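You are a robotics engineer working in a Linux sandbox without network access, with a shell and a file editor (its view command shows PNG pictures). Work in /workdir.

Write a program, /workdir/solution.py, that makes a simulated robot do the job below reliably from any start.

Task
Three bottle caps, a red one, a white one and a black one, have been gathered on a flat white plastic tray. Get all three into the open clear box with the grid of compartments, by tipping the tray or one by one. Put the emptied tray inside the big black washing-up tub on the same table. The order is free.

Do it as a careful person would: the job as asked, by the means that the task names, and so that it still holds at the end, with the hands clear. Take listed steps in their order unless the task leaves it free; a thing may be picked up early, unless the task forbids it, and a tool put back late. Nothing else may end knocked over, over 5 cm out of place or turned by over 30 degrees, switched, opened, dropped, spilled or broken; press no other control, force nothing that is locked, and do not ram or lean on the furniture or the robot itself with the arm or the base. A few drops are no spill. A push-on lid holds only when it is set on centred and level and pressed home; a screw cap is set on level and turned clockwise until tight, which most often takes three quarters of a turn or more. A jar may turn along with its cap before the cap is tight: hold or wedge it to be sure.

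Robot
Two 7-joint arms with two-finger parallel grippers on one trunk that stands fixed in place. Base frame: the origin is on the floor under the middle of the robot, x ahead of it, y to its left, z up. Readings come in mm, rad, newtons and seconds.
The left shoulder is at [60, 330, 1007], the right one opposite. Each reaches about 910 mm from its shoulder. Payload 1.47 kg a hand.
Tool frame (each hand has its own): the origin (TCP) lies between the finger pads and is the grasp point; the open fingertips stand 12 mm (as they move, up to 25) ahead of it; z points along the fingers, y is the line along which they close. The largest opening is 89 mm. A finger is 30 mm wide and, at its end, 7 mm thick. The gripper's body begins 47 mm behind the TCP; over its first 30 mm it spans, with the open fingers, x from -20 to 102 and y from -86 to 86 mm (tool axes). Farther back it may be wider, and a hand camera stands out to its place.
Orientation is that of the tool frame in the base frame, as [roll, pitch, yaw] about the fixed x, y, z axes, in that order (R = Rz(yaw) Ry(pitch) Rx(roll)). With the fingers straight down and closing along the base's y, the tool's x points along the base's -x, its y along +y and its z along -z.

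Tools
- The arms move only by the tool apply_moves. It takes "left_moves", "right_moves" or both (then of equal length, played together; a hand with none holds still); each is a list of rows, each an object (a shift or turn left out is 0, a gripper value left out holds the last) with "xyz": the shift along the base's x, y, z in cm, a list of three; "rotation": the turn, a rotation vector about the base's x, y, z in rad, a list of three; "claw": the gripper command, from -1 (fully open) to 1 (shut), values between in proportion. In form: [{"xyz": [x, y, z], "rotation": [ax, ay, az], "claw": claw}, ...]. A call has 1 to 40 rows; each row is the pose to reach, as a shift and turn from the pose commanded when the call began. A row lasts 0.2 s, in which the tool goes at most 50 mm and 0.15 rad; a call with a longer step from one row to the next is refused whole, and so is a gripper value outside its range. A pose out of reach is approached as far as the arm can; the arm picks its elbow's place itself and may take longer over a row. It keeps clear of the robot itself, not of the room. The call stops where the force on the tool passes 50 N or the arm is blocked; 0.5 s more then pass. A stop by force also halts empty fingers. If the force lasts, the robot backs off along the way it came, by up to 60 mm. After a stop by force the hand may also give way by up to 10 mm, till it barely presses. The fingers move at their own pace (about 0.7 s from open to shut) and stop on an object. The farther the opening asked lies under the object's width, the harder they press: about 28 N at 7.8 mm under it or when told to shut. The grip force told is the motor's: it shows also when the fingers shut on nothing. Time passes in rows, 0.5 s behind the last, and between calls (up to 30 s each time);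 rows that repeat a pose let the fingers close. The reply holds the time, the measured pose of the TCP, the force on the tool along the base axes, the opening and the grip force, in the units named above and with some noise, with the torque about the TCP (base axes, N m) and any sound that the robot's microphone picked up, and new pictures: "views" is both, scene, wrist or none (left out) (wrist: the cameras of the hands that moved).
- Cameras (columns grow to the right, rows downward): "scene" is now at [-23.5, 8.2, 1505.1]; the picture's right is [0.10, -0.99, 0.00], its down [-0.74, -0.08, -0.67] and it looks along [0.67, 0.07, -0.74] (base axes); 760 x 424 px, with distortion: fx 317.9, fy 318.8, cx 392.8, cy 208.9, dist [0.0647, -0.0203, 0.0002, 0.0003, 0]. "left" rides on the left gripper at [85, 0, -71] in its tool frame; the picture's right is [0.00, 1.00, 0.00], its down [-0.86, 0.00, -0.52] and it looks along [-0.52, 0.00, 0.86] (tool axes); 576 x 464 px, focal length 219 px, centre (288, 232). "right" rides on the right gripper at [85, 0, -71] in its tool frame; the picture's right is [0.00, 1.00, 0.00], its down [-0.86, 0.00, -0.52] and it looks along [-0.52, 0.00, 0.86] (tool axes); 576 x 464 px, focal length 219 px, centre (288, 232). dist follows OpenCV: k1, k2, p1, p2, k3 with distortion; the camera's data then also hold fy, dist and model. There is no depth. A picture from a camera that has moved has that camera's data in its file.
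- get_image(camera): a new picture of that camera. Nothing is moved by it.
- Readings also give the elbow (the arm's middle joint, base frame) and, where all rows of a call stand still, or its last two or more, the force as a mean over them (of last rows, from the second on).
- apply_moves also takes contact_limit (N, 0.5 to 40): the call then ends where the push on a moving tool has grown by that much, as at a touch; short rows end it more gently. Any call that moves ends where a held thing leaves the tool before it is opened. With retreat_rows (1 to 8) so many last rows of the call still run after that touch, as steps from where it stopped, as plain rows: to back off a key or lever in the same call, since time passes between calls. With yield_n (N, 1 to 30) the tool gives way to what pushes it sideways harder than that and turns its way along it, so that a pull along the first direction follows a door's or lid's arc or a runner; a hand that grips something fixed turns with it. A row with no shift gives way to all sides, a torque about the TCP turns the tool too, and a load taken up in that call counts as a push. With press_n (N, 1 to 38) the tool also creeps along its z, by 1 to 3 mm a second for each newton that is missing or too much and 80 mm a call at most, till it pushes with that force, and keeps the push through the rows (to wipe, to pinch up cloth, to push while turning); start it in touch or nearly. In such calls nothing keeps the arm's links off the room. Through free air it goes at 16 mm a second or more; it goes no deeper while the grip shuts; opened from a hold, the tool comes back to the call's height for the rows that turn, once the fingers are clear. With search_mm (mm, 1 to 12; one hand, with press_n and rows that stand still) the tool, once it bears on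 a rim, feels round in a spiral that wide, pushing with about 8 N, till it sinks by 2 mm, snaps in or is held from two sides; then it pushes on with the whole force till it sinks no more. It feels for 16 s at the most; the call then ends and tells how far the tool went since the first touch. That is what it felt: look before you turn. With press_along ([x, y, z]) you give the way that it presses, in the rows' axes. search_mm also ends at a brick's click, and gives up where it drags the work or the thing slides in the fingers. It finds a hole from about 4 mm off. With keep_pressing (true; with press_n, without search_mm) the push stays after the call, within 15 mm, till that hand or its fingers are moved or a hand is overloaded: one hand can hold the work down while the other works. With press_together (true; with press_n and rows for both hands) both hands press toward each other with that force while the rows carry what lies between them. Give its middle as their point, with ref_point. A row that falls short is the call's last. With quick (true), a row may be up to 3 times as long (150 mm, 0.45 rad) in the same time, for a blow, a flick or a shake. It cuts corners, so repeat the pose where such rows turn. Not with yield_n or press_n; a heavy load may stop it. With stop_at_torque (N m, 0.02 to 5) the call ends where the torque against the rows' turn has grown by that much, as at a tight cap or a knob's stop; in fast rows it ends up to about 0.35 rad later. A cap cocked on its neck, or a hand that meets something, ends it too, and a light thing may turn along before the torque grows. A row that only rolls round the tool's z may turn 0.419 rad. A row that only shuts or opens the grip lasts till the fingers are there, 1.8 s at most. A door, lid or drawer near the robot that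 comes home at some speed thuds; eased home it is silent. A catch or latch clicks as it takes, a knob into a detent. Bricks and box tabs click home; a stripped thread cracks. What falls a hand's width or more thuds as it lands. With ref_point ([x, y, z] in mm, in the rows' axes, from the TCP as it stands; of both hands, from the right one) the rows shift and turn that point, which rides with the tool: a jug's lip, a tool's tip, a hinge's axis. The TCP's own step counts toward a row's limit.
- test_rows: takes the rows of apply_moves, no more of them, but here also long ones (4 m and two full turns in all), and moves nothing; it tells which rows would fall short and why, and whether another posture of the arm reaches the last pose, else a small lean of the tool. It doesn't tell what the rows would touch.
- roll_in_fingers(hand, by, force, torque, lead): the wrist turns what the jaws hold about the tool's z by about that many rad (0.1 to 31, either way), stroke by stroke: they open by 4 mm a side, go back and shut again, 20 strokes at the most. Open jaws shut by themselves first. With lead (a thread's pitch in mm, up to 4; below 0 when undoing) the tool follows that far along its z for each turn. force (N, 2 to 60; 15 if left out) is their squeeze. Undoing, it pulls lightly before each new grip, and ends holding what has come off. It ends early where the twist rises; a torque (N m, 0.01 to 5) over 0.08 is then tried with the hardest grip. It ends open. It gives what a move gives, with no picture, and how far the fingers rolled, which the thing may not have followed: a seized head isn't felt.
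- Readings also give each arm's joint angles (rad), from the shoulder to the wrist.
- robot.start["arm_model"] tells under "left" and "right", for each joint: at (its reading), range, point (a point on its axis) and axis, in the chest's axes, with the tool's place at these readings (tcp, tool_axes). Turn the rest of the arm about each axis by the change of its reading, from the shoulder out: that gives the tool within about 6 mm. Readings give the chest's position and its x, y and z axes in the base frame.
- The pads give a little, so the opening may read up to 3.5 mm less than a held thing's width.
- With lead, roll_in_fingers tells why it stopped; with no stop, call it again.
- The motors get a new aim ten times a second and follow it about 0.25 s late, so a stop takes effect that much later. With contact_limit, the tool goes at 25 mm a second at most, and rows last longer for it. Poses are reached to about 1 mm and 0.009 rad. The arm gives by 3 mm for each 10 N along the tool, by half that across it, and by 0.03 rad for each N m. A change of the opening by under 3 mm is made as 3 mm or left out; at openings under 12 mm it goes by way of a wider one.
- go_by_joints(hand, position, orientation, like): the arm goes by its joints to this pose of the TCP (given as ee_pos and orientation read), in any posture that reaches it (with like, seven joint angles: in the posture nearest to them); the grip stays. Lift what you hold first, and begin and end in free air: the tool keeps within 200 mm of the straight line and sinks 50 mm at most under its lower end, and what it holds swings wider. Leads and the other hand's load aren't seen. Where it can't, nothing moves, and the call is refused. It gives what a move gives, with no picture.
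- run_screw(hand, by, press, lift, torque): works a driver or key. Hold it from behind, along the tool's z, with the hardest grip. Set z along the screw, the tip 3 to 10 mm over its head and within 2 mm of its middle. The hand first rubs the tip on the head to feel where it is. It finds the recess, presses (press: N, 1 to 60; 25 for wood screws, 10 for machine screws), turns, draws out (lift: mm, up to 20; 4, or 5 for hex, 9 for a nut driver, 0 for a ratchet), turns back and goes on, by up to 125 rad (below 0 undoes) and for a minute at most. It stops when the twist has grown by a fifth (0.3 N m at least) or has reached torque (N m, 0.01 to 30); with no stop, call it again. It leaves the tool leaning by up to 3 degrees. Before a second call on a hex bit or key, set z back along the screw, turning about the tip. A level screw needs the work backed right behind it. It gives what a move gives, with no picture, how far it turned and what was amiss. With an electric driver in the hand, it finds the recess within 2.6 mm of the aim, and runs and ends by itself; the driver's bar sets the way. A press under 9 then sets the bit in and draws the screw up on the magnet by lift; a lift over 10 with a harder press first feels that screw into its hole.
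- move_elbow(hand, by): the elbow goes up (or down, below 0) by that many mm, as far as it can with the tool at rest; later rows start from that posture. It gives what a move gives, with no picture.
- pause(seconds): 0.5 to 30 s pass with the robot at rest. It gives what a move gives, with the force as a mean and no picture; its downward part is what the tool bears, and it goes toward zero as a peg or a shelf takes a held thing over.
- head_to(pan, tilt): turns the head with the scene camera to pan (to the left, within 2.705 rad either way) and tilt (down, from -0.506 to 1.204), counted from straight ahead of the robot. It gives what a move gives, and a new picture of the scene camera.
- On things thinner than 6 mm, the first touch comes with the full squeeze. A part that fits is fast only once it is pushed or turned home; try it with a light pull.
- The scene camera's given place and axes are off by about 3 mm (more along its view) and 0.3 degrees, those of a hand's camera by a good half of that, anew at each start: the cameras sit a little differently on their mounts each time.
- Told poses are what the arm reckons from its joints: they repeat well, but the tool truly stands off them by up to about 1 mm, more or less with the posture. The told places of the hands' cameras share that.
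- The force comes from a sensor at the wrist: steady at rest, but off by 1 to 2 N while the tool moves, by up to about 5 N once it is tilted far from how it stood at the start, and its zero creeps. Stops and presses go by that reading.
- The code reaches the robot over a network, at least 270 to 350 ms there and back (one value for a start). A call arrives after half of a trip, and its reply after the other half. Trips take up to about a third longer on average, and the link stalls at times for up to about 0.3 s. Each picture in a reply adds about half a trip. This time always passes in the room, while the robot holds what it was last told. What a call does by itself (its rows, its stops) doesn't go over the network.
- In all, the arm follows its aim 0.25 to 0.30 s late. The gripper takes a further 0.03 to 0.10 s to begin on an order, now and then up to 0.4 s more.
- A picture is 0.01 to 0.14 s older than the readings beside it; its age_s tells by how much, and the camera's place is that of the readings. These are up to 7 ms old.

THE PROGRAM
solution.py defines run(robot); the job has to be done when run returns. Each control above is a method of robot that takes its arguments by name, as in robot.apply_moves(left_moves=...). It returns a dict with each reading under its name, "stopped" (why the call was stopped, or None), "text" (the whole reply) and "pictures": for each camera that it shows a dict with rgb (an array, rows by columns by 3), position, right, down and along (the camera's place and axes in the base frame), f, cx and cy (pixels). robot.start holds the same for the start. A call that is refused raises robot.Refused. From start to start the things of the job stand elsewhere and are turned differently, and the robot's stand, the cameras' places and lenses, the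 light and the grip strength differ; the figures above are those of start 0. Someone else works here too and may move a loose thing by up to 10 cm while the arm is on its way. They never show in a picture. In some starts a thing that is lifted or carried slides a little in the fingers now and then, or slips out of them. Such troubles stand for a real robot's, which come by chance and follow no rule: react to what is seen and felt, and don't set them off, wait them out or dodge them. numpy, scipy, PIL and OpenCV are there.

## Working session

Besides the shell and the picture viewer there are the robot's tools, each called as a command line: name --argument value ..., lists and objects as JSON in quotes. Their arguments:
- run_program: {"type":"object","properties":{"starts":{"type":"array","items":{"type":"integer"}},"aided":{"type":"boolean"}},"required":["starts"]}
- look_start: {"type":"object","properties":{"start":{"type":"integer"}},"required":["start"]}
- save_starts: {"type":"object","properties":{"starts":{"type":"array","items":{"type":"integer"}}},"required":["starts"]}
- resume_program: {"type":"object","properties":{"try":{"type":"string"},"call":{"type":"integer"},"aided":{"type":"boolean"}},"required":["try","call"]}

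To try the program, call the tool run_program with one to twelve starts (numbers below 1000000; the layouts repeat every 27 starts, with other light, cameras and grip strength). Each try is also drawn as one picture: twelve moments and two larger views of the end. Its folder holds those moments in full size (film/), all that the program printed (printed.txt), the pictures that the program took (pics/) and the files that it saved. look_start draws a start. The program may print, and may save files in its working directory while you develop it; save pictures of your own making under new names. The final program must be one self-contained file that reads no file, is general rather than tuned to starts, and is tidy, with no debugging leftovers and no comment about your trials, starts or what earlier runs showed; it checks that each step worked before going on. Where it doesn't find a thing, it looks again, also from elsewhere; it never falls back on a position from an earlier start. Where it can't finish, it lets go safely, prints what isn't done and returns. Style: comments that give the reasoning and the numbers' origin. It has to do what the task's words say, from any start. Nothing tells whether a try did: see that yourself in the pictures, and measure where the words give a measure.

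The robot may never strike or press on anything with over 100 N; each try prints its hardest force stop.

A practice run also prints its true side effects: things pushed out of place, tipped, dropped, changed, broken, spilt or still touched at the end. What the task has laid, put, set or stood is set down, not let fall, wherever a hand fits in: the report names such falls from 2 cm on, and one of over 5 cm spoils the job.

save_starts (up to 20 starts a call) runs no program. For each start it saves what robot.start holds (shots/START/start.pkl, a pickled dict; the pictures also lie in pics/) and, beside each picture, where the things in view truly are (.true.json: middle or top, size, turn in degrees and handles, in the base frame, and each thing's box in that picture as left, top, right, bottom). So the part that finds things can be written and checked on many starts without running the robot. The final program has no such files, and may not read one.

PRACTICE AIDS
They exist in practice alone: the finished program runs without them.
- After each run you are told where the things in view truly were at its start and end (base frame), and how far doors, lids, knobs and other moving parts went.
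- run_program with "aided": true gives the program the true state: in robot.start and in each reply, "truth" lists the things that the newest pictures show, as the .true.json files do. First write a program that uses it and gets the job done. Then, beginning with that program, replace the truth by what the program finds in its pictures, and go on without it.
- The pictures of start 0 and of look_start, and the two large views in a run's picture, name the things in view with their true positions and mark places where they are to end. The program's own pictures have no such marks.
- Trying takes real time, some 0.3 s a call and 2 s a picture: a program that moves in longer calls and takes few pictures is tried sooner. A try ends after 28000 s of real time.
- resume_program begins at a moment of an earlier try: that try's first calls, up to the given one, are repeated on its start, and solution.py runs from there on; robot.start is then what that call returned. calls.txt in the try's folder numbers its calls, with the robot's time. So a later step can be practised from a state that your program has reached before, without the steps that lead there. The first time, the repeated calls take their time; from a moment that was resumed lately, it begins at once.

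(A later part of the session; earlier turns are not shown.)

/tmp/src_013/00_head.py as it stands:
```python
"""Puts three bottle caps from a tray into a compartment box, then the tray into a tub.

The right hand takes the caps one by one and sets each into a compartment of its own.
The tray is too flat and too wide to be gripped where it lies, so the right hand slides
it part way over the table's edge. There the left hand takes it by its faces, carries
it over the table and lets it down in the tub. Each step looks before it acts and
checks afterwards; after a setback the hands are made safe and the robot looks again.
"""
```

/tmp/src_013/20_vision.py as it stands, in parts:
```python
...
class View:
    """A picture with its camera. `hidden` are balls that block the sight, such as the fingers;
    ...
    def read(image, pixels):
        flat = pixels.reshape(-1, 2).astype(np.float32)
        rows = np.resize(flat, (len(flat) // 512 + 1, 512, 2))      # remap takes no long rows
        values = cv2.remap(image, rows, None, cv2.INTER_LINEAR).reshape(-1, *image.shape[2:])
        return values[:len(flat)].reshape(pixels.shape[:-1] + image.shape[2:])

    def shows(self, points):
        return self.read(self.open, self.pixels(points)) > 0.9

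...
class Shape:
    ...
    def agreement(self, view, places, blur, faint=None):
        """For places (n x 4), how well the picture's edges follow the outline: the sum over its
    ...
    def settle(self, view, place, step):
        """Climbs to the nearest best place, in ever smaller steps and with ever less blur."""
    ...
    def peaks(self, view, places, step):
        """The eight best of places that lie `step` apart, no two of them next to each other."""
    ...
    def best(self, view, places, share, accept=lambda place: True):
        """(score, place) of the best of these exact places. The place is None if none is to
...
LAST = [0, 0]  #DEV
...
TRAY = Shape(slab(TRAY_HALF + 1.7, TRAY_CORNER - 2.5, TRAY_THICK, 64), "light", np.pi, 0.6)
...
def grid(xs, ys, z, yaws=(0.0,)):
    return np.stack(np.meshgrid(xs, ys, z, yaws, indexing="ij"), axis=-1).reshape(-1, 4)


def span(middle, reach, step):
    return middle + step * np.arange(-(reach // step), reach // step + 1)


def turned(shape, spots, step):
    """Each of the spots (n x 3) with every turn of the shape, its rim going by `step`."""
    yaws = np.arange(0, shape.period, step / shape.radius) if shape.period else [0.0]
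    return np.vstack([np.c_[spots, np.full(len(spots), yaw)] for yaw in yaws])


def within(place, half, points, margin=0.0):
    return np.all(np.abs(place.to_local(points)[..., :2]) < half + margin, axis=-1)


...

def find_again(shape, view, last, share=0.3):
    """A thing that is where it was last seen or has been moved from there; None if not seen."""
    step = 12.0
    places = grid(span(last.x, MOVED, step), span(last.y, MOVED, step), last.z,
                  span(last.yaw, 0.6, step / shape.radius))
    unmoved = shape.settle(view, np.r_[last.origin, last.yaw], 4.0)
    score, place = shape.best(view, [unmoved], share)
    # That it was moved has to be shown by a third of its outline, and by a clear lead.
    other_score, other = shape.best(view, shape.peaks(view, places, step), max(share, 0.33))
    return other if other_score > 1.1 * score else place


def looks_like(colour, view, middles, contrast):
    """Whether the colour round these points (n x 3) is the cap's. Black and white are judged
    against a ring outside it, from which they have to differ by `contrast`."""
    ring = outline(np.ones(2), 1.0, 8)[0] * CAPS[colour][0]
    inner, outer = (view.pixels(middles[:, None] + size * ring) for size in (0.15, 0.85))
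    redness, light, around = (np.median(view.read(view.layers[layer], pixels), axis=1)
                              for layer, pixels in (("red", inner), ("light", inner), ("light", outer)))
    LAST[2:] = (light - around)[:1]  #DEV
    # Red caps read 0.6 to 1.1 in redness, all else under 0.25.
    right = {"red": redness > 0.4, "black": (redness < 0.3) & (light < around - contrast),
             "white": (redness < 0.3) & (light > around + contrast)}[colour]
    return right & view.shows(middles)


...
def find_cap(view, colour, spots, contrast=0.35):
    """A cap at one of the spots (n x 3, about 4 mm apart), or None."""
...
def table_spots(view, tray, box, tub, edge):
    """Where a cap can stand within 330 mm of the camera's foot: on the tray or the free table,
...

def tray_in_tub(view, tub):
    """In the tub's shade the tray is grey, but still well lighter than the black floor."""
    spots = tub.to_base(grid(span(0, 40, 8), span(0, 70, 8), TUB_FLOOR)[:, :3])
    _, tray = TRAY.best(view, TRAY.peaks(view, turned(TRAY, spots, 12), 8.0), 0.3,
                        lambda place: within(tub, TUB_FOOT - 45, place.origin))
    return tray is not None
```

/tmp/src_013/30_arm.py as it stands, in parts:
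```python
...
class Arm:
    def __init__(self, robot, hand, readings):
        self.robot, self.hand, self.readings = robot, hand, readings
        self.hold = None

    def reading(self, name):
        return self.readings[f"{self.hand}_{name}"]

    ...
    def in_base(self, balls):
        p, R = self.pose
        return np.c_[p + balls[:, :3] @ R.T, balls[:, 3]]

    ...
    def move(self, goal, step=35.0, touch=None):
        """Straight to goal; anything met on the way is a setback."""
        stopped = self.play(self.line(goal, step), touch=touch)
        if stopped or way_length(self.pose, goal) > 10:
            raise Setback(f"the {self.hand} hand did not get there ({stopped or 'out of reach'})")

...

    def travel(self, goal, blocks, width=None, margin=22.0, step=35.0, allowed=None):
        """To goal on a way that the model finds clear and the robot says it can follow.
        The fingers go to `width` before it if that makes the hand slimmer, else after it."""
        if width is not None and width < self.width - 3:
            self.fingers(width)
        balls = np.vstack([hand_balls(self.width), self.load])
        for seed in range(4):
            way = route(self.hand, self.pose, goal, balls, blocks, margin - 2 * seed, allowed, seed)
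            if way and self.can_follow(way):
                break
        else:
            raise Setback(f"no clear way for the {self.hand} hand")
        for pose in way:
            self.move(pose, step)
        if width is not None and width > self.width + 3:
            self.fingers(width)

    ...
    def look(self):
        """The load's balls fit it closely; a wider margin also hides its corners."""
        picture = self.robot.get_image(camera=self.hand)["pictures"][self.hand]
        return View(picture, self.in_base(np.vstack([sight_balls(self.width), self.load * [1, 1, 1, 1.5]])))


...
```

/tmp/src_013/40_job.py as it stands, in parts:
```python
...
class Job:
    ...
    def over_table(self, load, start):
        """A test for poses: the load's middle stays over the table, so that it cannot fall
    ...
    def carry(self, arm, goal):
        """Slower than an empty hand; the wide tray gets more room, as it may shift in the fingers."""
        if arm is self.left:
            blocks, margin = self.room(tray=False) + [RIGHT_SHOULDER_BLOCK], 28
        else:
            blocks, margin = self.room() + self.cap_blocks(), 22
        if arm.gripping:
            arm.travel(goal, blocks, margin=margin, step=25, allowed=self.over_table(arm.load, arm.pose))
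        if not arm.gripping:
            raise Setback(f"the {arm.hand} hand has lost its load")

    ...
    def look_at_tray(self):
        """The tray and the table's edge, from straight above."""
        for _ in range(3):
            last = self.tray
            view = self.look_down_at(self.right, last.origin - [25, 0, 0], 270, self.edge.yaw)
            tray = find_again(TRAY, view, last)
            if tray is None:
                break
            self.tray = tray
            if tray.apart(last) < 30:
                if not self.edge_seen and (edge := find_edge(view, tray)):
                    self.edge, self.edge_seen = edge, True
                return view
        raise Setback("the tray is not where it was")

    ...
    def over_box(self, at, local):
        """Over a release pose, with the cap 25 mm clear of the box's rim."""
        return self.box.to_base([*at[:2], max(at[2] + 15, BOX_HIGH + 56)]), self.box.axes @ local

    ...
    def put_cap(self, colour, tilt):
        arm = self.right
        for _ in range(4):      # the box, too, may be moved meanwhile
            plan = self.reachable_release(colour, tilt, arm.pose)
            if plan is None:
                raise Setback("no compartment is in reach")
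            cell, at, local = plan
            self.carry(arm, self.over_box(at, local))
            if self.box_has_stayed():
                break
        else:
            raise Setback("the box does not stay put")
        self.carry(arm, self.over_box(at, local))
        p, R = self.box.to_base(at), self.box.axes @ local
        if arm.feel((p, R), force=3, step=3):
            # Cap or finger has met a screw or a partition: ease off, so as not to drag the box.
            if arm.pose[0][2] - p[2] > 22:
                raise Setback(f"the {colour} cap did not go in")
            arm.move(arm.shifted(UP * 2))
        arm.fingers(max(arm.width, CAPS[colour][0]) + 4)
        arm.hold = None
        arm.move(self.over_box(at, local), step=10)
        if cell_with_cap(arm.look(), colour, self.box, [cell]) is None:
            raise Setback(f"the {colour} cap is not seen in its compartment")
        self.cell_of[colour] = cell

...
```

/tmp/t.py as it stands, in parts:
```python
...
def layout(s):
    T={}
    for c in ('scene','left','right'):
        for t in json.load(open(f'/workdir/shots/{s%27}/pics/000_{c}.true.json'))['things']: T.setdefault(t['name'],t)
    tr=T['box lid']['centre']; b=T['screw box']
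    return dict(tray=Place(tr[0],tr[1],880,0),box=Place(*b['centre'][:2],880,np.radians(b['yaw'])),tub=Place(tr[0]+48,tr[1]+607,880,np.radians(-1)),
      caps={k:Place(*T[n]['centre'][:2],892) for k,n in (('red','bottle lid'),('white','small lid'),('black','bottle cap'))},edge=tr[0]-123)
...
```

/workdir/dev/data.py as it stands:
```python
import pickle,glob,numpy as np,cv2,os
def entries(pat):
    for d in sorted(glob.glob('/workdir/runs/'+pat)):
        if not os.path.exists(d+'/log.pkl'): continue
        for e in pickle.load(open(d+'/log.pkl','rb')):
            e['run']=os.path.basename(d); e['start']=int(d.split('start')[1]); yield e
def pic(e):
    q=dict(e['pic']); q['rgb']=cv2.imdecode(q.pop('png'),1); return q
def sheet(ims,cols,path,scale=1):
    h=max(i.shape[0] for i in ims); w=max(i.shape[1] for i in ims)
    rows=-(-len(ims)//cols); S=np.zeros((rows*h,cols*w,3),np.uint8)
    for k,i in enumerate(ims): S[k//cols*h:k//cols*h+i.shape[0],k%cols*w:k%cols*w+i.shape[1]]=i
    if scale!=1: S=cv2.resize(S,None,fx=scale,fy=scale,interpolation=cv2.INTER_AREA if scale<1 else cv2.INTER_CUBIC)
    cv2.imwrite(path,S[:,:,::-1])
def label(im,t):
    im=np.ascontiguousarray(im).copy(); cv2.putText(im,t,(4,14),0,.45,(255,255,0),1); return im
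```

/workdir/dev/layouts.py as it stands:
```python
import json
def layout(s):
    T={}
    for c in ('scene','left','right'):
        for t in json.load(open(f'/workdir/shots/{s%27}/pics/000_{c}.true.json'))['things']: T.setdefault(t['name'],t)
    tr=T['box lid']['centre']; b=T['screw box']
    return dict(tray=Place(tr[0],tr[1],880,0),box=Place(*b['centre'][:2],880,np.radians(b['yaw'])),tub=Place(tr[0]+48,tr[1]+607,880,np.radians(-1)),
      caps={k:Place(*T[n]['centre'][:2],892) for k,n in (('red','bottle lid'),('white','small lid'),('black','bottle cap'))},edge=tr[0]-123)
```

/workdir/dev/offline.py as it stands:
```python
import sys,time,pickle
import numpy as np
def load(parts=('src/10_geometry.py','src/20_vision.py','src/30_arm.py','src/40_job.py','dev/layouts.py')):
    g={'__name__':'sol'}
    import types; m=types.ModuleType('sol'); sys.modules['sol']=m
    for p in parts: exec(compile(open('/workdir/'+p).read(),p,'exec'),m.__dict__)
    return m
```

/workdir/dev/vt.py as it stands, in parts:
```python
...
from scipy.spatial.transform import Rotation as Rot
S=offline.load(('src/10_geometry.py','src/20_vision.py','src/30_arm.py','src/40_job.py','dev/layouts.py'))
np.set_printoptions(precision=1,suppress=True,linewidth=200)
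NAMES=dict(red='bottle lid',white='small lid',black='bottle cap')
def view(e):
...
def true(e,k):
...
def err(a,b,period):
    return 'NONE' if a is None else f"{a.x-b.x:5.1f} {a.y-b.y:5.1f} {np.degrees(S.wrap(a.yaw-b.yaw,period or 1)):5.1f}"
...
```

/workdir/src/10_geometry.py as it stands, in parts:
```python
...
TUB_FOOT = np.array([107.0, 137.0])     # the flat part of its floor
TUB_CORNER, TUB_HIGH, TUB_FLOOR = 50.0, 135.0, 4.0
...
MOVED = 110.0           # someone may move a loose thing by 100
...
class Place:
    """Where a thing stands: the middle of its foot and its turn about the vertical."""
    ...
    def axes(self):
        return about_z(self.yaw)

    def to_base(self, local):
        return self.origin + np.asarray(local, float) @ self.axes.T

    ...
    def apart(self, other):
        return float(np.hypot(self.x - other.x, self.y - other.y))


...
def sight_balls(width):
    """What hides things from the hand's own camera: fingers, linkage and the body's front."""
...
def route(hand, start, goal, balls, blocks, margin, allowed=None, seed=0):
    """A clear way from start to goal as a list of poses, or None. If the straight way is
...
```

```bash
cd /workdir; python3 - <<'E'
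p='src/20_vision.py'; s=open(p).read()
a=s.index("def find_again("); b=s.index("def looks_like(")
s=s[:a]+'''def peaks_near(shape, view, last):
    """The best places to which a thing can have been moved."""
    step = 12.0
    return shape.peaks(view, grid(span(last.x, MOVED, step), span(last.y, MOVED, step), last.z,
                                  span(last.yaw, 0.6, step / shape.radius)), step)


def find_again(shape, view, last, share=0.3):
    """A thing that is where it was last seen or has been moved from there; None if not seen."""
    unmoved = shape.settle(view, np.r_[last.origin, last.yaw], 4.0)
    score, place = shape.best(view, [unmoved], share)
    # That it was moved has to be shown by a third of its outline, and by a clear lead.
    other_score, other = shape.best(view, peaks_near(shape, view, last), max(share, 0.33))
    return other if other_score > 1.1 * score else place


def range_error(view, tray):
    """A camera's place is told least well along its view. From above, that makes the tray look
    too large or too small, as if it lay higher or lower; the height that fits gives the error."""
    peak = next(peaks_near(TRAY, view, tray))
    places = np.array([TRAY.settle(view, peak + [0, 0, up, 0], 4.0) for up in span(0, 14, 1)])
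    fit, _, _ = TRAY.agreement(view, places, 1.0, 0.8)
    return (tray.z - places[np.argmax(fit), 2]) / view.axes[2, 2]


'''+s[b:]
open(p,'w').write(s)
E
cat > /tmp/a3.py <<'E'
import sys; sys.path.insert(0,'/workdir/dev')
from vt import *
last=None
for e in entries('01[123]_*'):
    if e['cam']=='right' and 'look_at_tray' in e['why']:
        v=view(e)
        sp=v.eye+v.axes[:,2]*0
        if e['truth']: tr=true(e,'tray')
        else:
            L=S.layout(e['start'])['tray']; tr=S.Place(v.eye[0]+20,v.eye[1],880,0)
        t=time.time(); r=S.range_error(v,tr); t=time.time()-t
        a=S.find_again(S.TRAY,v,tr); sa=S.LAST[0]
        v.eye=v.eye+r*v.axes[:,2]
        b=S.find_again(S.TRAY,v,tr); sb=S.LAST[0]
        if e['run']!=last: print(); print(e['run'],end=': '); last=e['run']
        print(f"{r:.0f} ({sa:.2f}>{sb:.2f}"+(f" {err(a,tr,np.pi)[:11]}>{err(b,tr,np.pi)[:11]}" if e['truth'] else '')+')',end=' ')
print(t)
E
python3 /tmp/a3.py
```

```text
011_start1: 1 (0.99>0.99   2.5   0.5>  2.0   0.5) 1 (0.99>0.99   2.5   0.5>  1.5   0.5) 1 (0.99>0.99   2.0   0.5>  2.0   0.5) 
011_start11: 3 (0.98>0.99  -1.0   1.5> -2.5   1.5) 3 (0.98>0.99  -0.5   1.5> -2.0   1.5) 2 (0.98>0.99  -1.0   1.0> -2.0   1.0) 
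011_start14: -2 (0.95>0.95  -3.0  -2.5> -2.0  -2.5) -2 (0.98>0.99  -3.0  -2.5> -2.0  -2.5) -2 (0.97>0.99  -2.5  -2.5> -1.5  -2.5) 
011_start2: 1 (0.94>0.94   0.0   1.0> -0.5   1.0) 1 (0.99>0.99   0.0   1.0> -0.5   1.0) 1 (0.88>0.89   0.0   1.0> -1.0   1.0) 
011_start22: -0 (0.99>0.99   2.5   2.0>  2.5   2.0) -0 (0.99>0.99   2.5   2.0>  2.5   2.0) -0 (0.98>0.98   2.5   2.0>  2.5   2.0) 
011_start26: -0 (0.99>0.99   2.0   1.0>  2.0   1.0) 1 (0.99>0.99   2.0   1.0>  1.5   1.0) -0 (0.99>0.99   2.0   1.0>  2.0   1.0) 
011_start4: 2 (0.89>0.91   4.5  -3.0>  3.5  -3.5) 2 (0.99>0.99   4.5  -3.0>  3.5  -3.0) 2 (0.98>0.98   4.5  -3.5>  3.5  -3.5) 
011_start7: 2 (0.92>0.93   1.0   2.0>  0.0   2.0) 1 (0.99>0.99   1.5   2.0>  1.0   2.0) 1 (0.98>0.98   2.0   2.5>  1.5   2.5) 
012_start27: -0 (0.99>0.99  -1.0  -3.5> -1.0  -3.5) 
012_start30: -0 (0.99>0.99  -2.5  -2.5> -2.5  -2.5) 
012_start32: -1 (0.95>0.94  -1.0   1.5> -0.5   1.5) 
012_start33: -1 (0.99>0.99  -1.0  -3.0> -0.5  -3.5) 
012_start35: 1 (0.99>0.99   1.5   0.5>  1.0   0.5) 
012_start36: 1 (0.98>0.98  -0.5  -2.0> -1.0  -2.0) 
012_start37: 2 (0.94>0.94   0.0   1.5> -0.5   1.5) 
012_start39: -0 (0.99>0.99  -2.0  -1.0> -2.0  -1.0) 
012_start40: -0 (0.96>0.96   1.5  -2.0>  1.5  -2.0) 
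012_start42: -0 (0.95>0.95   0.0  -1.5>  0.0  -1.5) 
012_start43: 5 (0.93>0.99   2.0  -0.5> -1.0   0.0) 
012_start44: 2 (0.99>0.99   0.5  -0.5> -1.0  -0.5) 
013_start100: -0 (0.99>0.99) -0 (0.99>0.99) -0 (0.98>0.98) -0 (0.98>0.98) -0 (0.98>0.98) -0 (0.98>0.98) 
013_start101: 3 (0.92>0.93) 3 (0.98>0.99) 3 (0.97>0.99) 
013_start102: 6 (0.99>0.99) 6 (0.99>0.99) 6 (0.99>0.99) 
013_start103: -0 (0.99>0.99) -0 (0.70>0.70) -6 (0.70>0.70) 0.419234037399292
```

```bash
cd /workdir; python3 - <<'E'
p='src/30_arm.py'; s=open(p).read()
s=s.replace('''        self.hold = None

    def reading''','''        self.hold = None
        self.range_error = 0.0      # of its camera's told place, along the view

    def reading''')
s=s.replace('''        return View(picture, self.in_base(np.vstack([sight_balls(self.width), self.load * [1, 1, 1, 1.5]])))''','''        hidden = self.in_base(np.vstack([sight_balls(self.width), self.load * [1, 1, 1, 1.5]]))
        return View(picture, hidden, self.range_error * np.array(picture["along"]))''')
s=s.replace('''    def travel(self, goal, blocks, width=None, margin=22.0, step=35.0, allowed=None):
        """To goal on a way that the model finds clear and the robot says it can follow.
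        The fingers go to `width` before it if that makes the hand slimmer, else after it."""''','''    def travel(self, goal, blocks, width=None, margin=22.0, step=35.0, wish=None):
        """To goal on a way that the model finds clear and the robot says it can follow; if
        possible, by poses that pass the test `wish`. The fingers go to `width` before it if
        that makes the hand slimmer, else after it."""''')
s=s.replace('''        for seed in range(4):
            way = route(self.hand, self.pose, goal, balls, blocks, margin - 2 * seed, allowed, seed)
''','''        for seed, (allowed, less) in enumerate(product((wish, None), (0, 3, 6))):
            way = route(self.hand, self.pose, goal, balls, blocks, margin - less, allowed, seed)
''')
open(p,'w').write(s)
p='src/40_job.py'; s=open(p).read()
s=s.replace("allowed=self.over_table(arm.load, arm.pose))","wish=self.over_table(arm.load, arm.pose))")
s=s.replace('''            tray = find_again(TRAY, view, last)
            if tray is None:
                break
            self.tray = tray
''','''            error = 0.0 if self.edge_seen else range_error(view, last)      # at the first look
            view.eye += error * view.axes[:, 2]
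            tray = find_again(TRAY, view, last)
            if tray is None:
                break
            self.tray = tray
            self.right.range_error += error
''')
s=s.replace('''        self.carry(arm, self.over_box(at, local))
        p, R = self.box.to_base(at), self.box.axes @ local''','''        arm.move(self.over_box(at, local))
        p, R = self.box.to_base(at), self.box.axes @ local''')
open(p,'w').write(s)
p='src/20_vision.py'; s=open(p).read()
a=s.index("def tray_in_tub(")
s=s[:a]+'''def tray_in_tub(view, tub):
    """In the tub's shade the tray is grey, but still well lighter than the black floor.
    Three heights allow for the camera's error along its view."""
    def on_floor(place):
        return within(tub, TUB_FOOT - 45, place.origin)

    for up in (0, 5, -5):
        spots = tub.to_base(grid(span(0, 40, 8), span(0, 70, 8), TUB_FLOOR + up)[:, :3])
        if TRAY.best(view, TRAY.peaks(view, turned(TRAY, spots, 12), 8.0), 0.3, on_floor)[1]:
            return True
    return False
'''
open(p,'w').write(s)
E
cat dev/t7.py; cat dev/collect_caps.py
```

```text
import sys; sys.path.insert(0,'/workdir/dev')
from vt import *
from dataclasses import replace
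import collections
rng=np.random.default_rng(0)
def jit(p,d,a): return replace(p,x=p.x+rng.uniform(-d,d),y=p.y+rng.uniform(-d,d),yaw=p.yaw+rng.uniform(-a,a))
def q(): return f"({S.LAST[0]:.2f} {S.LAST[1]:.2f})"
for e in entries(sys.argv[1]):
    w=e['why']; 
    if w[0] in('survey','slide_tray') or (w[0]=='lay_tray' and e['cam']=='left'): continue
    v=view(e); t=time.time(); out=[]
    tray,box,tub,edge=(true(e,k) for k in('tray','box','tub','edge'))
    def near(sh,p,r,d=6):
        S.LAST[:]=0,0; a=S.find_again(sh,v,jit(p,d,.02),r); return err(a,p,sh.period)+q()
    def caps():
        spots=S.table_spots(v,tray,box,tub,edge)
        for c in S.CAPS:
            S.LAST[:]=0,0; a=S.find_cap(v,c,spots); b=true(e,c); there=not S.within(box,S.BOX_HALF,b.origin) and v.shows(b.origin+[0,0,18])
            if there or a: out.append(c[0]+(' ' if there else ' FALSE ')+err(a,b,0)[:11]+q())
    if w[0]=='look_down_at' and e['cam']=='right':
        out.append('tray '+near(S.TRAY,tray,.3)); a=S.find_edge(v,tray); out.append('edge '+err(a,replace(edge,y=tray.y),7)); caps()
    elif w[0]=='take_cap': caps()
    elif w[0]=='put_cap':
        if e['rd']['right_grasp_force']>5: out.append('box '+near(S.BOX_NEAR,box,.12)+' moved '+near(S.BOX_NEAR,box,.12,70))
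        else:
            for c in S.CAPS:
                b=true(e,c); loc=box.to_local(b.origin)[:2]; k=int(np.argmin(np.abs(np.array(S.CELLS)-loc).max(1))) if S.within(box,S.BOX_HALF,b.origin) else None
                S.LAST[:]=0,0; a=S.cell_with_cap(v,c,box,list(range(6))); out.append(f"{c[0]} {a}/{k}{'' if a==k else ' XX' if a is not None else ' miss'}"+q())
    elif w[0] in('slide_tray','take_tray'): out.append('tray '+near(S.TRAY,tray,.3))
    elif w[0]=='lay_tray': out.append('tub '+near(S.TUB,tub,.3))
    elif w[0]=='look_down_at': S.LAST[:]=0,0; out.append(f'intub {S.tray_in_tub(v,tub)}'+q())
    print(w[0],e['cam'],e['start'],e['n'],' | '.join(out),f"{time.time()-t:.1f}s",flush=True)


# ---- development only: puts caps in odd places and photographs them
def run(robot):
    job=Job(robot); arm=job.right
    job.left.park(); arm.park(); job.survey()
    N=dict(red='bottle lid',white='small lid',black='bottle cap')
    rng=np.random.default_rng(int(robot.start['right_ee_pos'][0]*10))
    def truth():
        job.caps={c:Place(*TR[n]['centre'][:2],TR[n]['foot_top_z'][0]) for c,n in N.items()}
    def odd_look(p):
        job.look_down_at(arm,np.r_[p[:2],880],240)
    for c,where in (('white','tray'),('white','tray'),('black','table'),('red','table'),('white','table'),('black','table'),('white','table')):
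        try:
            truth(); tilt=0.
            g=job.grasp(c,tilt)
            if not g: continue
            (p,R),w=g
            arm.travel((p+UP*HOVER,R),job.room()+job.cap_blocks(),w); arm.look()
            arm.move((p,R),step=8); arm.look(); arm.fingers(0)
            del job.caps[c]; arm.hold=Hold(held_cap(c,0),(p,R),w,UP*HOVER); arm.move((p+UP*HOVER,R))
            if where=='tray': t=job.tray.origin+[-10,0,12]
            else: t=job.tray.origin+[rng.uniform(-20,120),rng.uniform(-200,-150),0]
            tl=np.radians(rng.choice([65,80]) if where=='tray' or rng.random()<.6 else 0)
            R=hand_down(rng.uniform(-.3,.3),tl)
            arm.travel((t+UP*(75 if tl else 32),R),job.room()+job.cap_blocks(),margin=10); arm.fingers(70); arm.hold=None
            arm.back_off(UP*60); odd_look(t); truth(); print(c,where,TR[N[c]]['centre'],TR[N[c]]['tilt'])
            odd_look(job.caps[c].origin+[40,-60,0])
        except Setback as e: print(e); arm.fingers(70); arm.hold=None; arm.back_off(UP*60)
```

```bash
cd /workdir; cat src/00_head.py src/10_geometry.py src/20_vision.py src/30_arm.py src/40_job.py dev/collect_caps.py dev/spy.py > solution.py; python3 -m py_compile solution.py
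```

```text
(no output)
```

run_program --starts '[54,56,59]' --aided true

```text
start 54: the program ran to its end; ended at 230 s after 143 calls; force stops 0; side effects: none; picture: runs/014_start54/film.png
truly, at the start (base frame, mm): bottle lid middle [547.0, -302.0, 902.0], turned 88.0 degrees; screw box middle [740.0, -40.0, 899.0], turned 6.0 degrees; small lid middle [659.0, -204.0, 900.0], turned 162.0 degrees; bottle cap middle [650.0, -270.0, 902.0], turned -90.0 degrees; box lid middle [610.0, -270.0, 886.0], turned -90.0 degrees; screw box latch middle [731.0, 51.0, 1085.0], turned to 62.0 degrees (shut 0.0, open 100.0); screw box lid middle [731.0, 50.0, 991.0], turned to 96.0 degrees (shut 0.0, open 100.0)
truly, at the end (base frame, mm): bottle lid middle [536.0, -448.0, 890.0], turned 134.0 degrees; screw box middle [740.0, -40.0, 899.0], turned 6.0 degrees; small lid middle [737.0, -423.0, 888.0], turned 119.0 degrees; bottle cap middle [618.0, -428.0, 890.0], turned -110.0 degrees; box lid middle [610.0, -260.0, 886.0], turned -90.0 degrees; right stove knob middle [929.0, -567.0, 911.0], turned to 0.0 degrees (shut 0.0, open 160.0); left stove knob middle [929.0, -307.0, 911.0], turned to 0.0 degrees (shut 0.0, open 160.0); camp stove middle [1109.0, -425.0, 918.0], turned -90.0 degrees; kettle middle [1095.0, -282.0, 1044.0], turned 75.0 degrees; kettle lid middle [1092.0, -293.0, 1069.0], turned 75.0 degrees
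truly, parts that move: screw box latch turns from 0 (shut) to 100 (open) degrees: 62 at the start, 62 to 62 on the way, 62 at the end; screw box lid turns from 0 (shut) to 100 (open) degrees: 96 at the start, 96 to 96 on the way, 96 at the end; left stove knob turns from 0 (shut) to 160 (open) degrees: 0 at the start, 0 to 0 on the way, 0 at the end; igniter button slides from 0 (shut) to 5 (open) mm: -0 at the start, -0 to -0 on the way, -0 at the end; right stove knob turns from 0 (shut) to 160 (open) degrees: 0 at the start, 0 to 0 on the way, 0 at the end
white tray [612.0, -265.0, 915.0] 90
no clear way for the right hand
black table [652.0, -256.0, 902.0] 0
red table [536.0, -448.0, 890.0] 180
white table [627.0, -463.0, 888.0] 180
black table [618.0, -428.0, 890.0] 0
white table [737.0, -423.0, 888.0] 180
cpu 19

start 56: the program ran to its end; ended at 215 s after 124 calls; force stops 0; side effects: none; picture: runs/014_start56/film.png
truly, at the start (base frame, mm): bottle lid middle [543.0, -222.0, 902.0], turned -81.0 degrees; screw box middle [655.0, -4.0, 899.0], turned -89.0 degrees; small lid middle [593.0, -345.0, 900.0], turned 88.0 degrees; bottle cap middle [650.0, -270.0, 902.0], turned -90.0 degrees; box lid middle [610.0, -270.0, 886.0], turned -90.0 degrees; screw box latch middle [747.0, -2.0, 1085.0], turned to 62.0 degrees (shut 0.0, open 100.0); screw box lid middle [745.0, -2.0, 991.0], turned to 96.0 degrees (shut 0.0, open 100.0)
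truly, at the end (base frame, mm): 
truly, parts that move: screw box latch turns from 0 (shut) to 100 (open) degrees: 62 at the start, 62 to 62 on the way, 62 at the end; screw box lid turns from 0 (shut) to 100 (open) degrees: 96 at the start, 96 to 96 on the way, 96 at the end; left stove knob turns from 0 (shut) to 160 (open) degrees: 0 at the start, 0 to 0 on the way, 0 at the end; igniter button slides from 0 (shut) to 5 (open) mm: -0 at the start, -0 to -0 on the way, -0 at the end; right stove knob turns from 0 (shut) to 160 (open) degrees: 0 at the start, 0 to 0 on the way, 0 at the end
white tray [567.0, -279.0, 900.0] 180
white tray [644.0, -232.0, 900.0] 180
black table [726.0, -445.0, 890.0] 0
the right hand did not get there (stopped in row 3 (right hand): the held thing left the tool; the commanded pose is now the measured one)
white table [726.0, -434.0, 897.0] 152
white table [726.0, -434.0, 897.0] 153
cpu 22

start 59: the program ran to its end; ended at 200 s after 125 calls; force stops 0; side effects: none; picture: runs/014_start59/film.png
truly, at the start (base frame, mm): bottle lid middle [588.0, -200.0, 902.0], turned -9.0 degrees; screw box middle [542.0, 19.0, 899.0], turned 26.0 degrees; small lid middle [539.0, -330.0, 900.0], turned 147.0 degrees; bottle cap middle [600.0, -270.0, 902.0], turned -90.0 degrees; box lid middle [560.0, -270.0, 886.0], turned -90.0 degrees; wash tub top [608.0, 337.0, 884.0], turned -91.0 degrees; screw box latch middle [501.0, 101.0, 1085.0], turned to 62.0 degrees (shut 0.0, open 100.0); screw box lid middle [502.0, 100.0, 991.0], turned to 96.0 degrees (shut 0.0, open 100.0); wood screw middle [523.0, 58.0, 887.0], turned 100.0 degrees; wood screw middle [533.0, 48.0, 887.0], turned 138.0 degrees; wood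 screw middle [533.0, 32.0, 887.0], turned 94.0 degrees; wood screw middle [547.0, 7.0, 887.0], turned 138.0 degrees; wood screw middle [487.0, -39.0, 887.0], turned 96.0 degrees; wood screw middle [554.0, -7.0, 887.0], turned 97.0 degrees; wood screw middle [591.0, 75.0, 887.0], turned 131.0 degrees; wood screw middle [500.0, -49.0, 887.0], turned 137.0 degrees
truly, at the end (base frame, mm): 
truly, parts that move: screw box latch turns from 0 (shut) to 100 (open) degrees: 62 at the start, 62 to 62 on the way, 62 at the end; screw box lid turns from 0 (shut) to 100 (open) degrees: 96 at the start, 96 to 96 on the way, 96 at the end; left stove knob turns from 0 (shut) to 160 (open) degrees: 0 at the start, 0 to 0 on the way, 0 at the end; igniter button slides from 0 (shut) to 5 (open) mm: -0 at the start, -0 to -0 on the way, -0 at the end; right stove knob turns from 0 (shut) to 160 (open) degrees: 0 at the start, 0 to 0 on the way, 0 at the end
no clear way for the right hand
the right hand did not get there (stopped in row 12 (right hand): the held thing left the tool; the commanded pose is now the measured one)
no clear way for the right hand
red table [605.0, -421.0, 948.0] 65
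white table [541.0, -253.0, 900.0] 0
black table [600.0, -270.0, 902.0] 0
white table [541.0, -253.0, 900.0] 0
cpu 17
```

```bash
cd /workdir; cat > /tmp/a4.py <<'E'
import sys; sys.path.insert(0,'/workdir/dev')
from vt import *
ims=[]
for e in entries(sys.argv[1]):
    if e['cam']!='right': continue
    v=view(e); out=[]
    tray,box,tub,edge=(true(e,k) for k in('tray','box','tub','edge'))
    spots=S.table_spots(v,tray,box,tub,edge); bad=False
    for c in S.CAPS:
        S.LAST[:]=0,0,0; a=S.find_cap(v,c,spots); b=true(e,c); T=e['truth'][NAMES[c]]
        there=NAMES[c] in e['fresh'] and v.shows(b.origin+[0,0,12])
        if there or a:
            ok=a is not None and there and a.apart(b)<7
            out.append(f"{c[0]}{T.get('tilt',0)}/{b.z-880:.0f}"+(' ' if there else ' FALSE ')+err(a,b,0)[:11]+f" {S.LAST[0]:.2f}"+('' if ok else ' <<<')); bad|=not ok
    print(e['start'],e['n'],e['why'][0][:4],' | '.join(out),flush=True)
    if bad: ims.append(label(pic(e)['rgb'],f"{e['start']} {e['n']}"))
if ims: sheet(ims[:12],3,'/tmp/o.png')
E
python3 /tmp/a4.py '014_*'
```

```text
54 7 look w0/12   1.5  -0.2 0.98 | r0/12   3.0   3.8 0.97 | b0/12   1.0   2.3 0.76
54 11 _run w0/12   2.0   1.5 0.98 | r0/12 NONE 0.00 <<< | b0/12   1.0   4.0 0.95
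54 13 _run w0/12   2.8   1.6 0.94 | b0/12 FALSE  28.3  43.1 0.82 <<<
54 26 look w90/3 NONE 0.77 <<< | r0/12   3.3   3.9 0.96 | b0/12   0.3   2.4 0.98
54 29 look w90/3 NONE 0.70 <<< | r0/12   5.0   2.7 0.83 | b0/12   2.0   1.7 0.80
54 33 _run w90/3 NONE 0.75 <<< | r0/12   4.5   3.8 0.94 | b0/12   1.5   2.3 0.87
54 35 _run w90/3 NONE 0.80 <<< | r0/12 NONE 0.00 <<< | b0/12   3.3   2.3 0.93
54 43 _run w28/10  -1.7   0.9 0.87 | b0/12 NONE 0.00 <<<
54 45 _run 
54 56 look w0/0  -0.1   1.8 1.00 | b0/12   3.4   0.8 0.97
54 59 look w0/0  -0.4   3.7 1.00 | r0/12   5.6   2.2 0.89 | b0/12   3.1   1.7 0.82
54 63 _run r0/12   3.8   2.4 0.75 | b0/12   0.3   0.9 0.98
54 65 _run r0/12 NONE 0.00 <<< | b0/12   1.0   0.4 0.98
54 77 look w0/0  -0.2   2.9 0.99 | r180/0 NONE 0.00 <<< | b0/12   2.3   0.4 0.95
54 80 look w0/0   2.4  -0.2 0.98 | r180/0 NONE 0.00 <<< | b0/12  -0.1  -8.2 0.87 <<<
54 84 _run w0/0   5.0   0.4 1.00 | r180/0 NONE 0.00 <<< | b0/12   5.0  -0.6 0.80
54 86 _run w0/0   6.0   0.6 0.98
54 99 look w180/0   3.5   2.9 0.93 | r180/0 NONE 0.00 <<< | b0/12   4.0   0.9 0.98
54 102 look w180/0   3.6   2.7 0.98 | r180/0 NONE 0.00 <<< | b0/12   4.1   0.7 0.94
54 106 _run w180/0 NONE 0.81 <<< | r180/0 NONE 0.00 <<< | b0/12   3.0   2.4 0.95
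54 108 _run w180/0   2.2   6.3 0.89 | b0/12   3.7   2.3 0.82
54 118 look w180/0   1.7   4.4 0.90 | r180/0 NONE 0.00 <<< | b0/0   3.2   2.9 0.85
54 121 look w180/0   2.3   1.9 0.98 | r180/0 NONE 0.00 <<< | b0/0   3.8   1.9 0.90
54 125 _run w180/0   2.9   1.3 0.98 | r180/0 NONE 0.00 <<< | b0/0 NONE 0.00 <<<
54 127 _run w180/0   3.2   0.9 0.98 | r180/0 NONE 0.00 <<<
54 140 look w180/0   2.4   1.9 0.99 | r180/0 NONE 0.00 <<< | b0/0 NONE 0.00 <<<
54 143 look w180/0   4.8   0.2 0.85 | r180/0 NONE 0.00 <<< | b0/0   5.3   2.7 0.90
56 6 look w0/12  -0.4  -0.7 0.96 | r0/12   1.6   0.8 0.81 | b0/12   0.6   1.3 0.83
56 10 _run w0/12   1.0   1.3 0.92 | r0/12   0.5   1.8 0.75 | b0/12   1.0   1.8 0.95
56 12 _run w0/12   0.5   1.2 0.91 | r0/12  -0.5   2.7 0.78 | b0/12   1.0   1.7 0.80
56 25 look w180/12 NONE 0.70 <<< | r0/12   1.2   0.9 0.96 | b0/12   0.7   1.4 0.77
56 28 look w180/12 NONE 0.69 <<< | r0/12   1.2   0.4 0.90 | b0/12   1.2   1.4 0.82
56 32 _run w180/12 NONE 0.71 <<< | r0/12   2.2  -0.8 0.87 | b0/12   1.7  -0.3 0.92
56 34 _run w180/12 -40.1  91.6 0.70 <<< | r0/12   1.4   0.6 0.76 | b0/12   1.9   0.1 0.96
56 46 look w180/12 NONE 0.68 <<< | r0/12   1.0   0.8 0.76 | b0/12   0.5   1.3 0.77
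56 49 look w180/12 NONE 0.67 <<< | r0/12   0.5   1.7 0.94 | b0/12   0.0   1.2 0.88
56 53 _run w180/12 NONE 0.77 <<< | r0/12   1.2  -1.5 0.80 | b0/12   1.7  -2.0 0.94
56 55 _run w180/12  -1.2   1.8 0.91 | b0/12   1.3  -1.2 0.84
56 65 look w180/12 NONE 0.66 <<< | b0/0   0.8   0.8 0.77
56 68 look w180/12  -0.9   2.3 0.83 | b0/0   0.6   0.8 0.77
56 72 _run w180/12 NONE 0.72 <<< | r0/12   1.6   1.8 0.86
56 74 _run w180/12   3.4  15.0 0.76 <<< | r0/12   1.4   1.5 0.96 | b0/0 FALSE -86.1 213.0 0.72 <<<
56 84 _run w180/12 NONE 0.78 <<< | r180/0 NONE 0.00 <<< | b0/0 FALSE -87.5 240.3 0.92 <<<
56 86 _run w180/12 NONE 0.67 <<<
56 100 look w152/-5 NONE 0.70 <<< | r180/0 NONE 0.00 <<< | b0/0   2.1   1.0 0.79
56 103 look w152/-5 NONE 0.73 <<< | r180/0 NONE 0.00 <<< | b0/0   1.7   1.6 0.92
56 107 _run w152/-5 NONE 0.78 <<< | r180/0 NONE 0.00 <<< | b0/0   2.3  -1.3 0.83
56 109 _run w152/-5   3.4  -5.0 0.86 | r180/0 NONE 0.00 <<< | b0/0   5.4  -4.0 0.91
56 121 look w153/-5 FALSE -31.7  -7.3 0.90 <<< | b0/0 FALSE  18.8  -7.3 0.95 <<<
56 124 look w153/-5 FALSE -34.3  -5.4 0.91 <<< | b0/0 FALSE  18.7  -6.4 0.92 <<<
59 8 look w0/12   1.8  -1.1 0.91 | r0/12   0.3  -1.1 0.97 | b0/12   0.8  -0.1 0.81
59 12 _run w0/12   0.6  -1.3 0.91 | r0/12   1.1  -2.8 0.98 | b0/12   0.6  -0.8 0.85
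59 14 _run w0/12   2.4  -3.5 0.91 | b0/12   0.4  -1.5 0.90
59 21 _run w0/12   1.6   0.2 0.94 | r0/12   1.1   0.2 0.99 | b0/12   0.6   1.2 0.78
59 23 _run w0/12   1.1  -2.2 0.85 | r0/12   1.6  -0.7 0.99 | b0/12   0.1   0.8 0.91
59 33 _run w0/12 NONE 0.79 <<< | b0/12   1.0  -1.4 0.94
59 35 _run w0/12   2.5  -0.3 0.88 | b0/12   1.5  -1.3 0.82
59 43 _run w0/12  -0.4   1.2 0.89 | r0/12   1.6   2.2 0.84 | b0/12 FALSE -160.4  12. 0.78 <<<
59 45 _run w0/12   2.1   2.3 0.92 | r0/12   1.6   2.3 0.93
59 57 look w0/12 FALSE   0.9  -1.6 0.94 <<< | b0/12 FALSE   0.4  -0.6 0.97 <<<
59 60 look w0/12 FALSE   0.6   0.6 0.82 <<< | b0/12 FALSE   0.6  -1.4 0.98 <<<
59 64 _run w0/12 FALSE   2.9  -0.1 0.88 <<< | b0/12 FALSE   0.4   0.9 0.76 <<<
59 66 _run w0/12 FALSE   3.0   0.5 0.82 <<< | b0/12 FALSE   0.0   0.5 0.85 <<<
59 80 look w0/12 FALSE  50.3 -215. 0.77 <<< | b0/12 FALSE   0.3  -1.1 0.98 <<<
59 83 look w0/12 FALSE  50.3 -211. 0.85 <<< | b0/12 FALSE   0.3   0.4 0.99 <<<
59 87 _run b0/12 FALSE   1.2   0.5 0.95 <<<
59 89 _run b0/12 FALSE   0.7   0.6 0.80 <<<
59 102 look w0/12 FALSE  51.5 -215. 0.87 <<< | b0/12 FALSE  37.0 -151. 0.87 <<<
59 105 look w0/12 FALSE  49.9 -212. 0.88 <<<
59 109 _run b0/12 FALSE -66.5 -152. 0.85 <<<
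59 111 _run 
59 122 look w0/12 FALSE  58.5 -230. 0.75 <<< | b0/12 FALSE  36.5 -151. 0.82 <<<
59 125 look w0/12 FALSE  57.8 -226. 0.82 <<<
```

View /tmp/o.png

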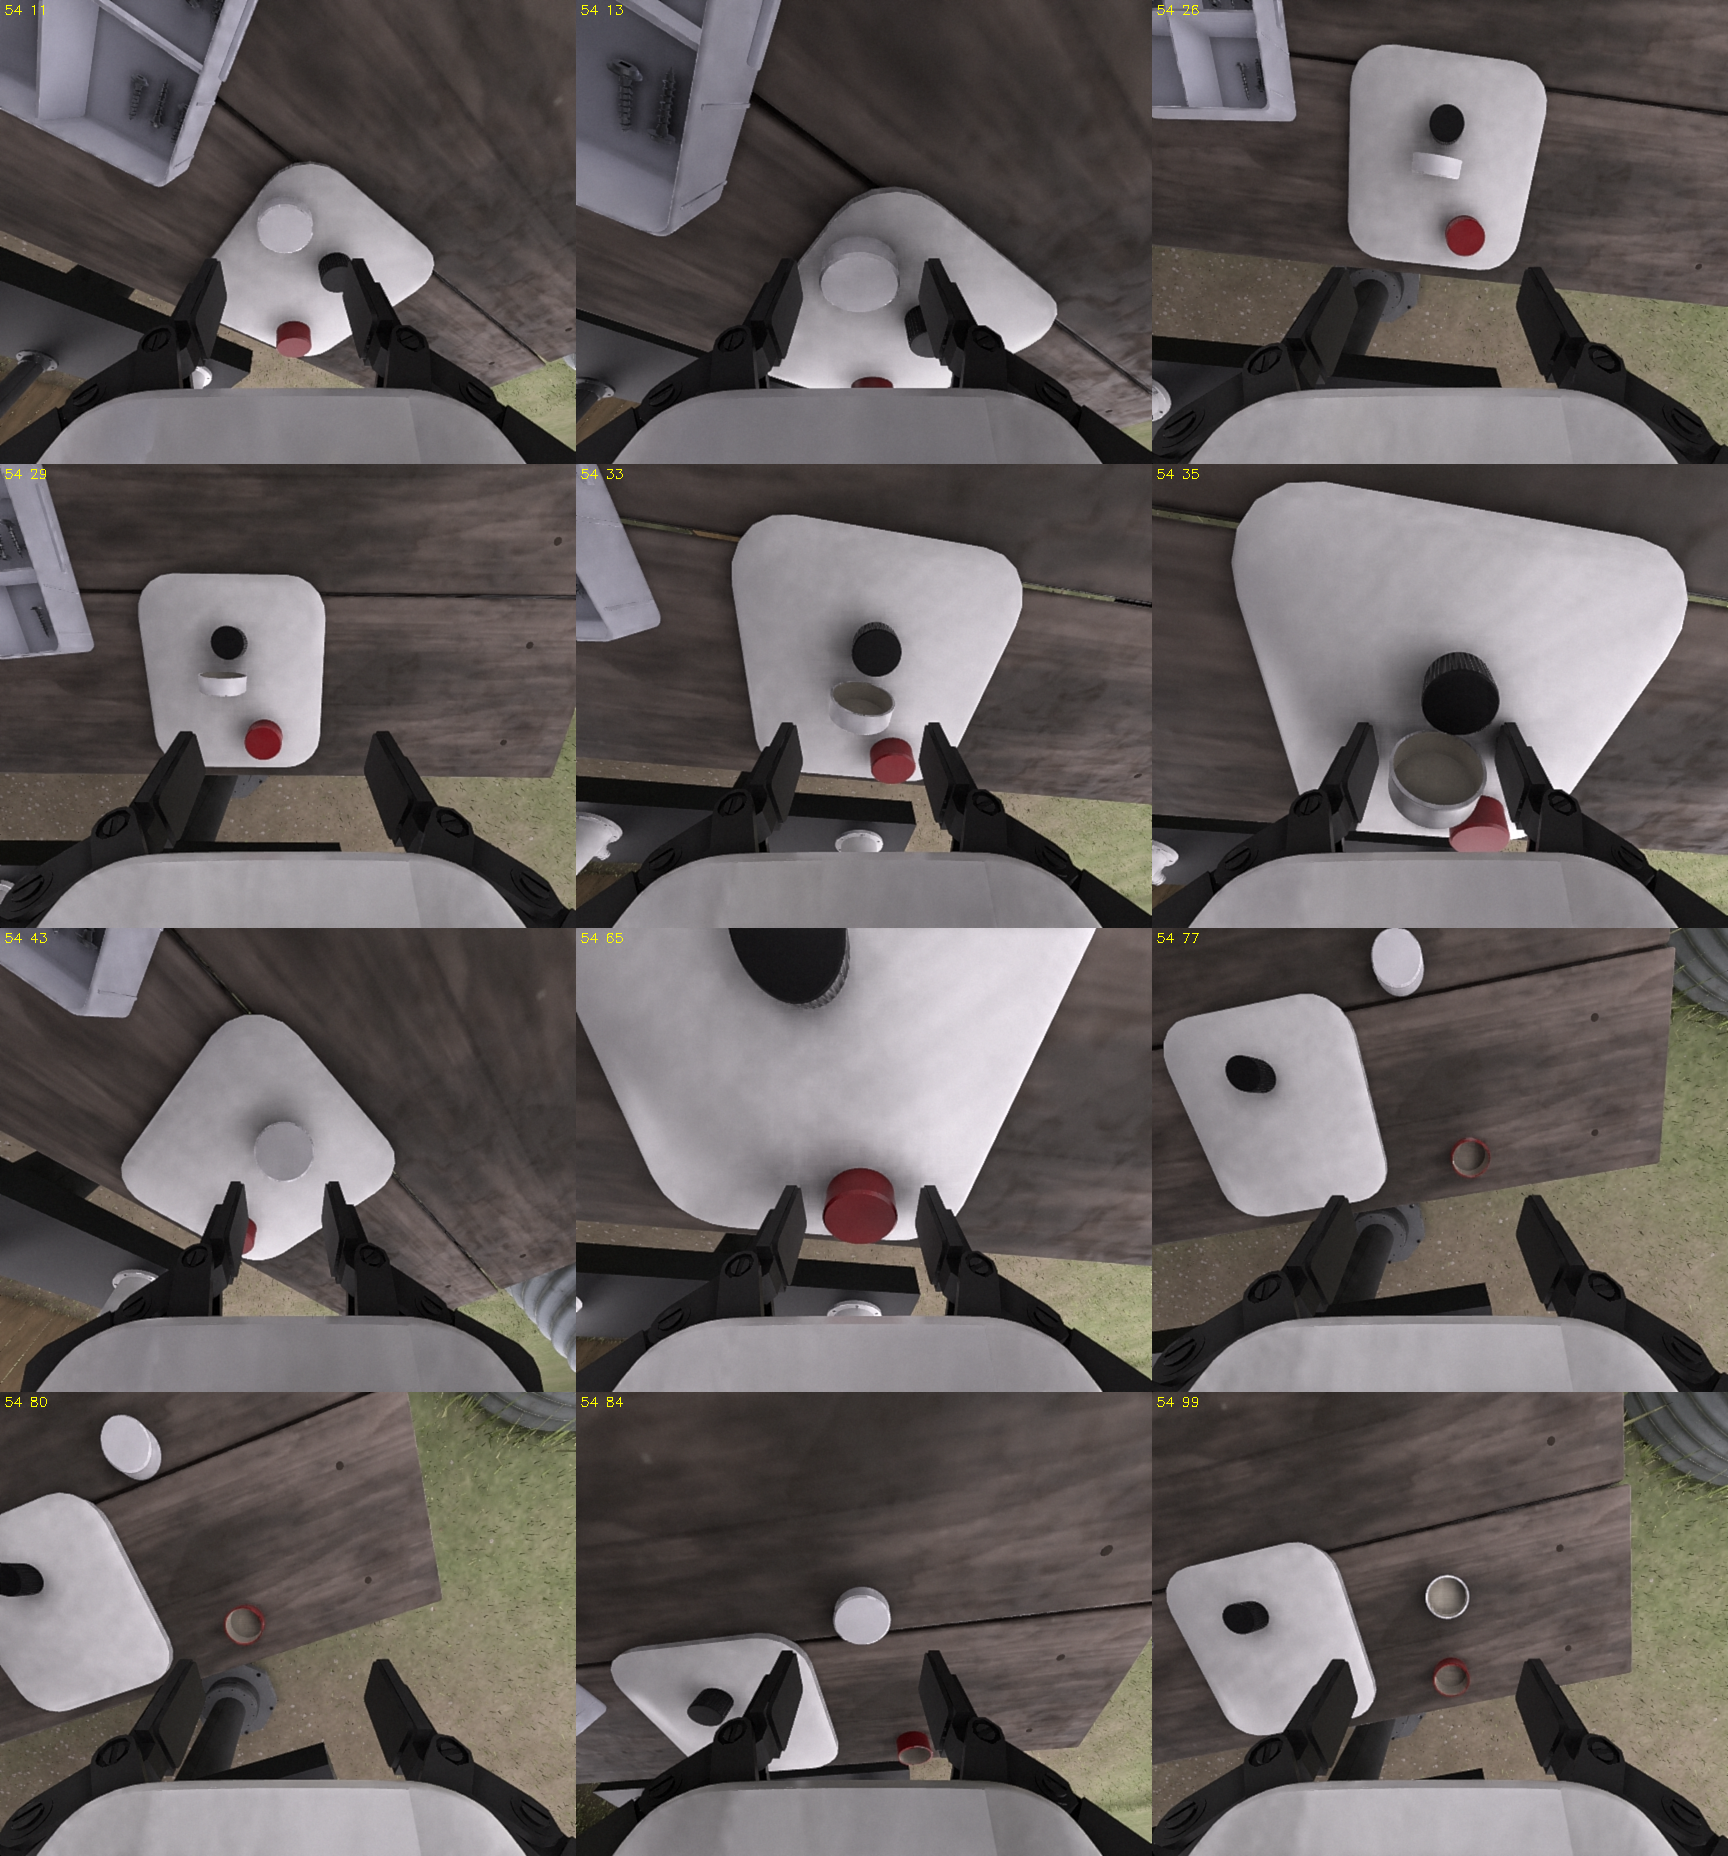

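```bash
cd /workdir; cat > /tmp/a5.py <<'E'
import sys; sys.path.insert(0,'/workdir/dev')
from vt import *
want=[(56,25),(56,32),(56,34),(56,65),(56,74),(56,84),(56,100),(54,125),(54,140),(54,106),(59,80),(59,43)]
E={(e['start'],e['n']):e for e in entries('014_*') if e['cam']=='right'}
sheet([label(pic(E[k])['rgb'],str(k)) for k in want],3,'/tmp/o.png')
E
python3 /tmp/a5.py
```

```text
(no output)
```

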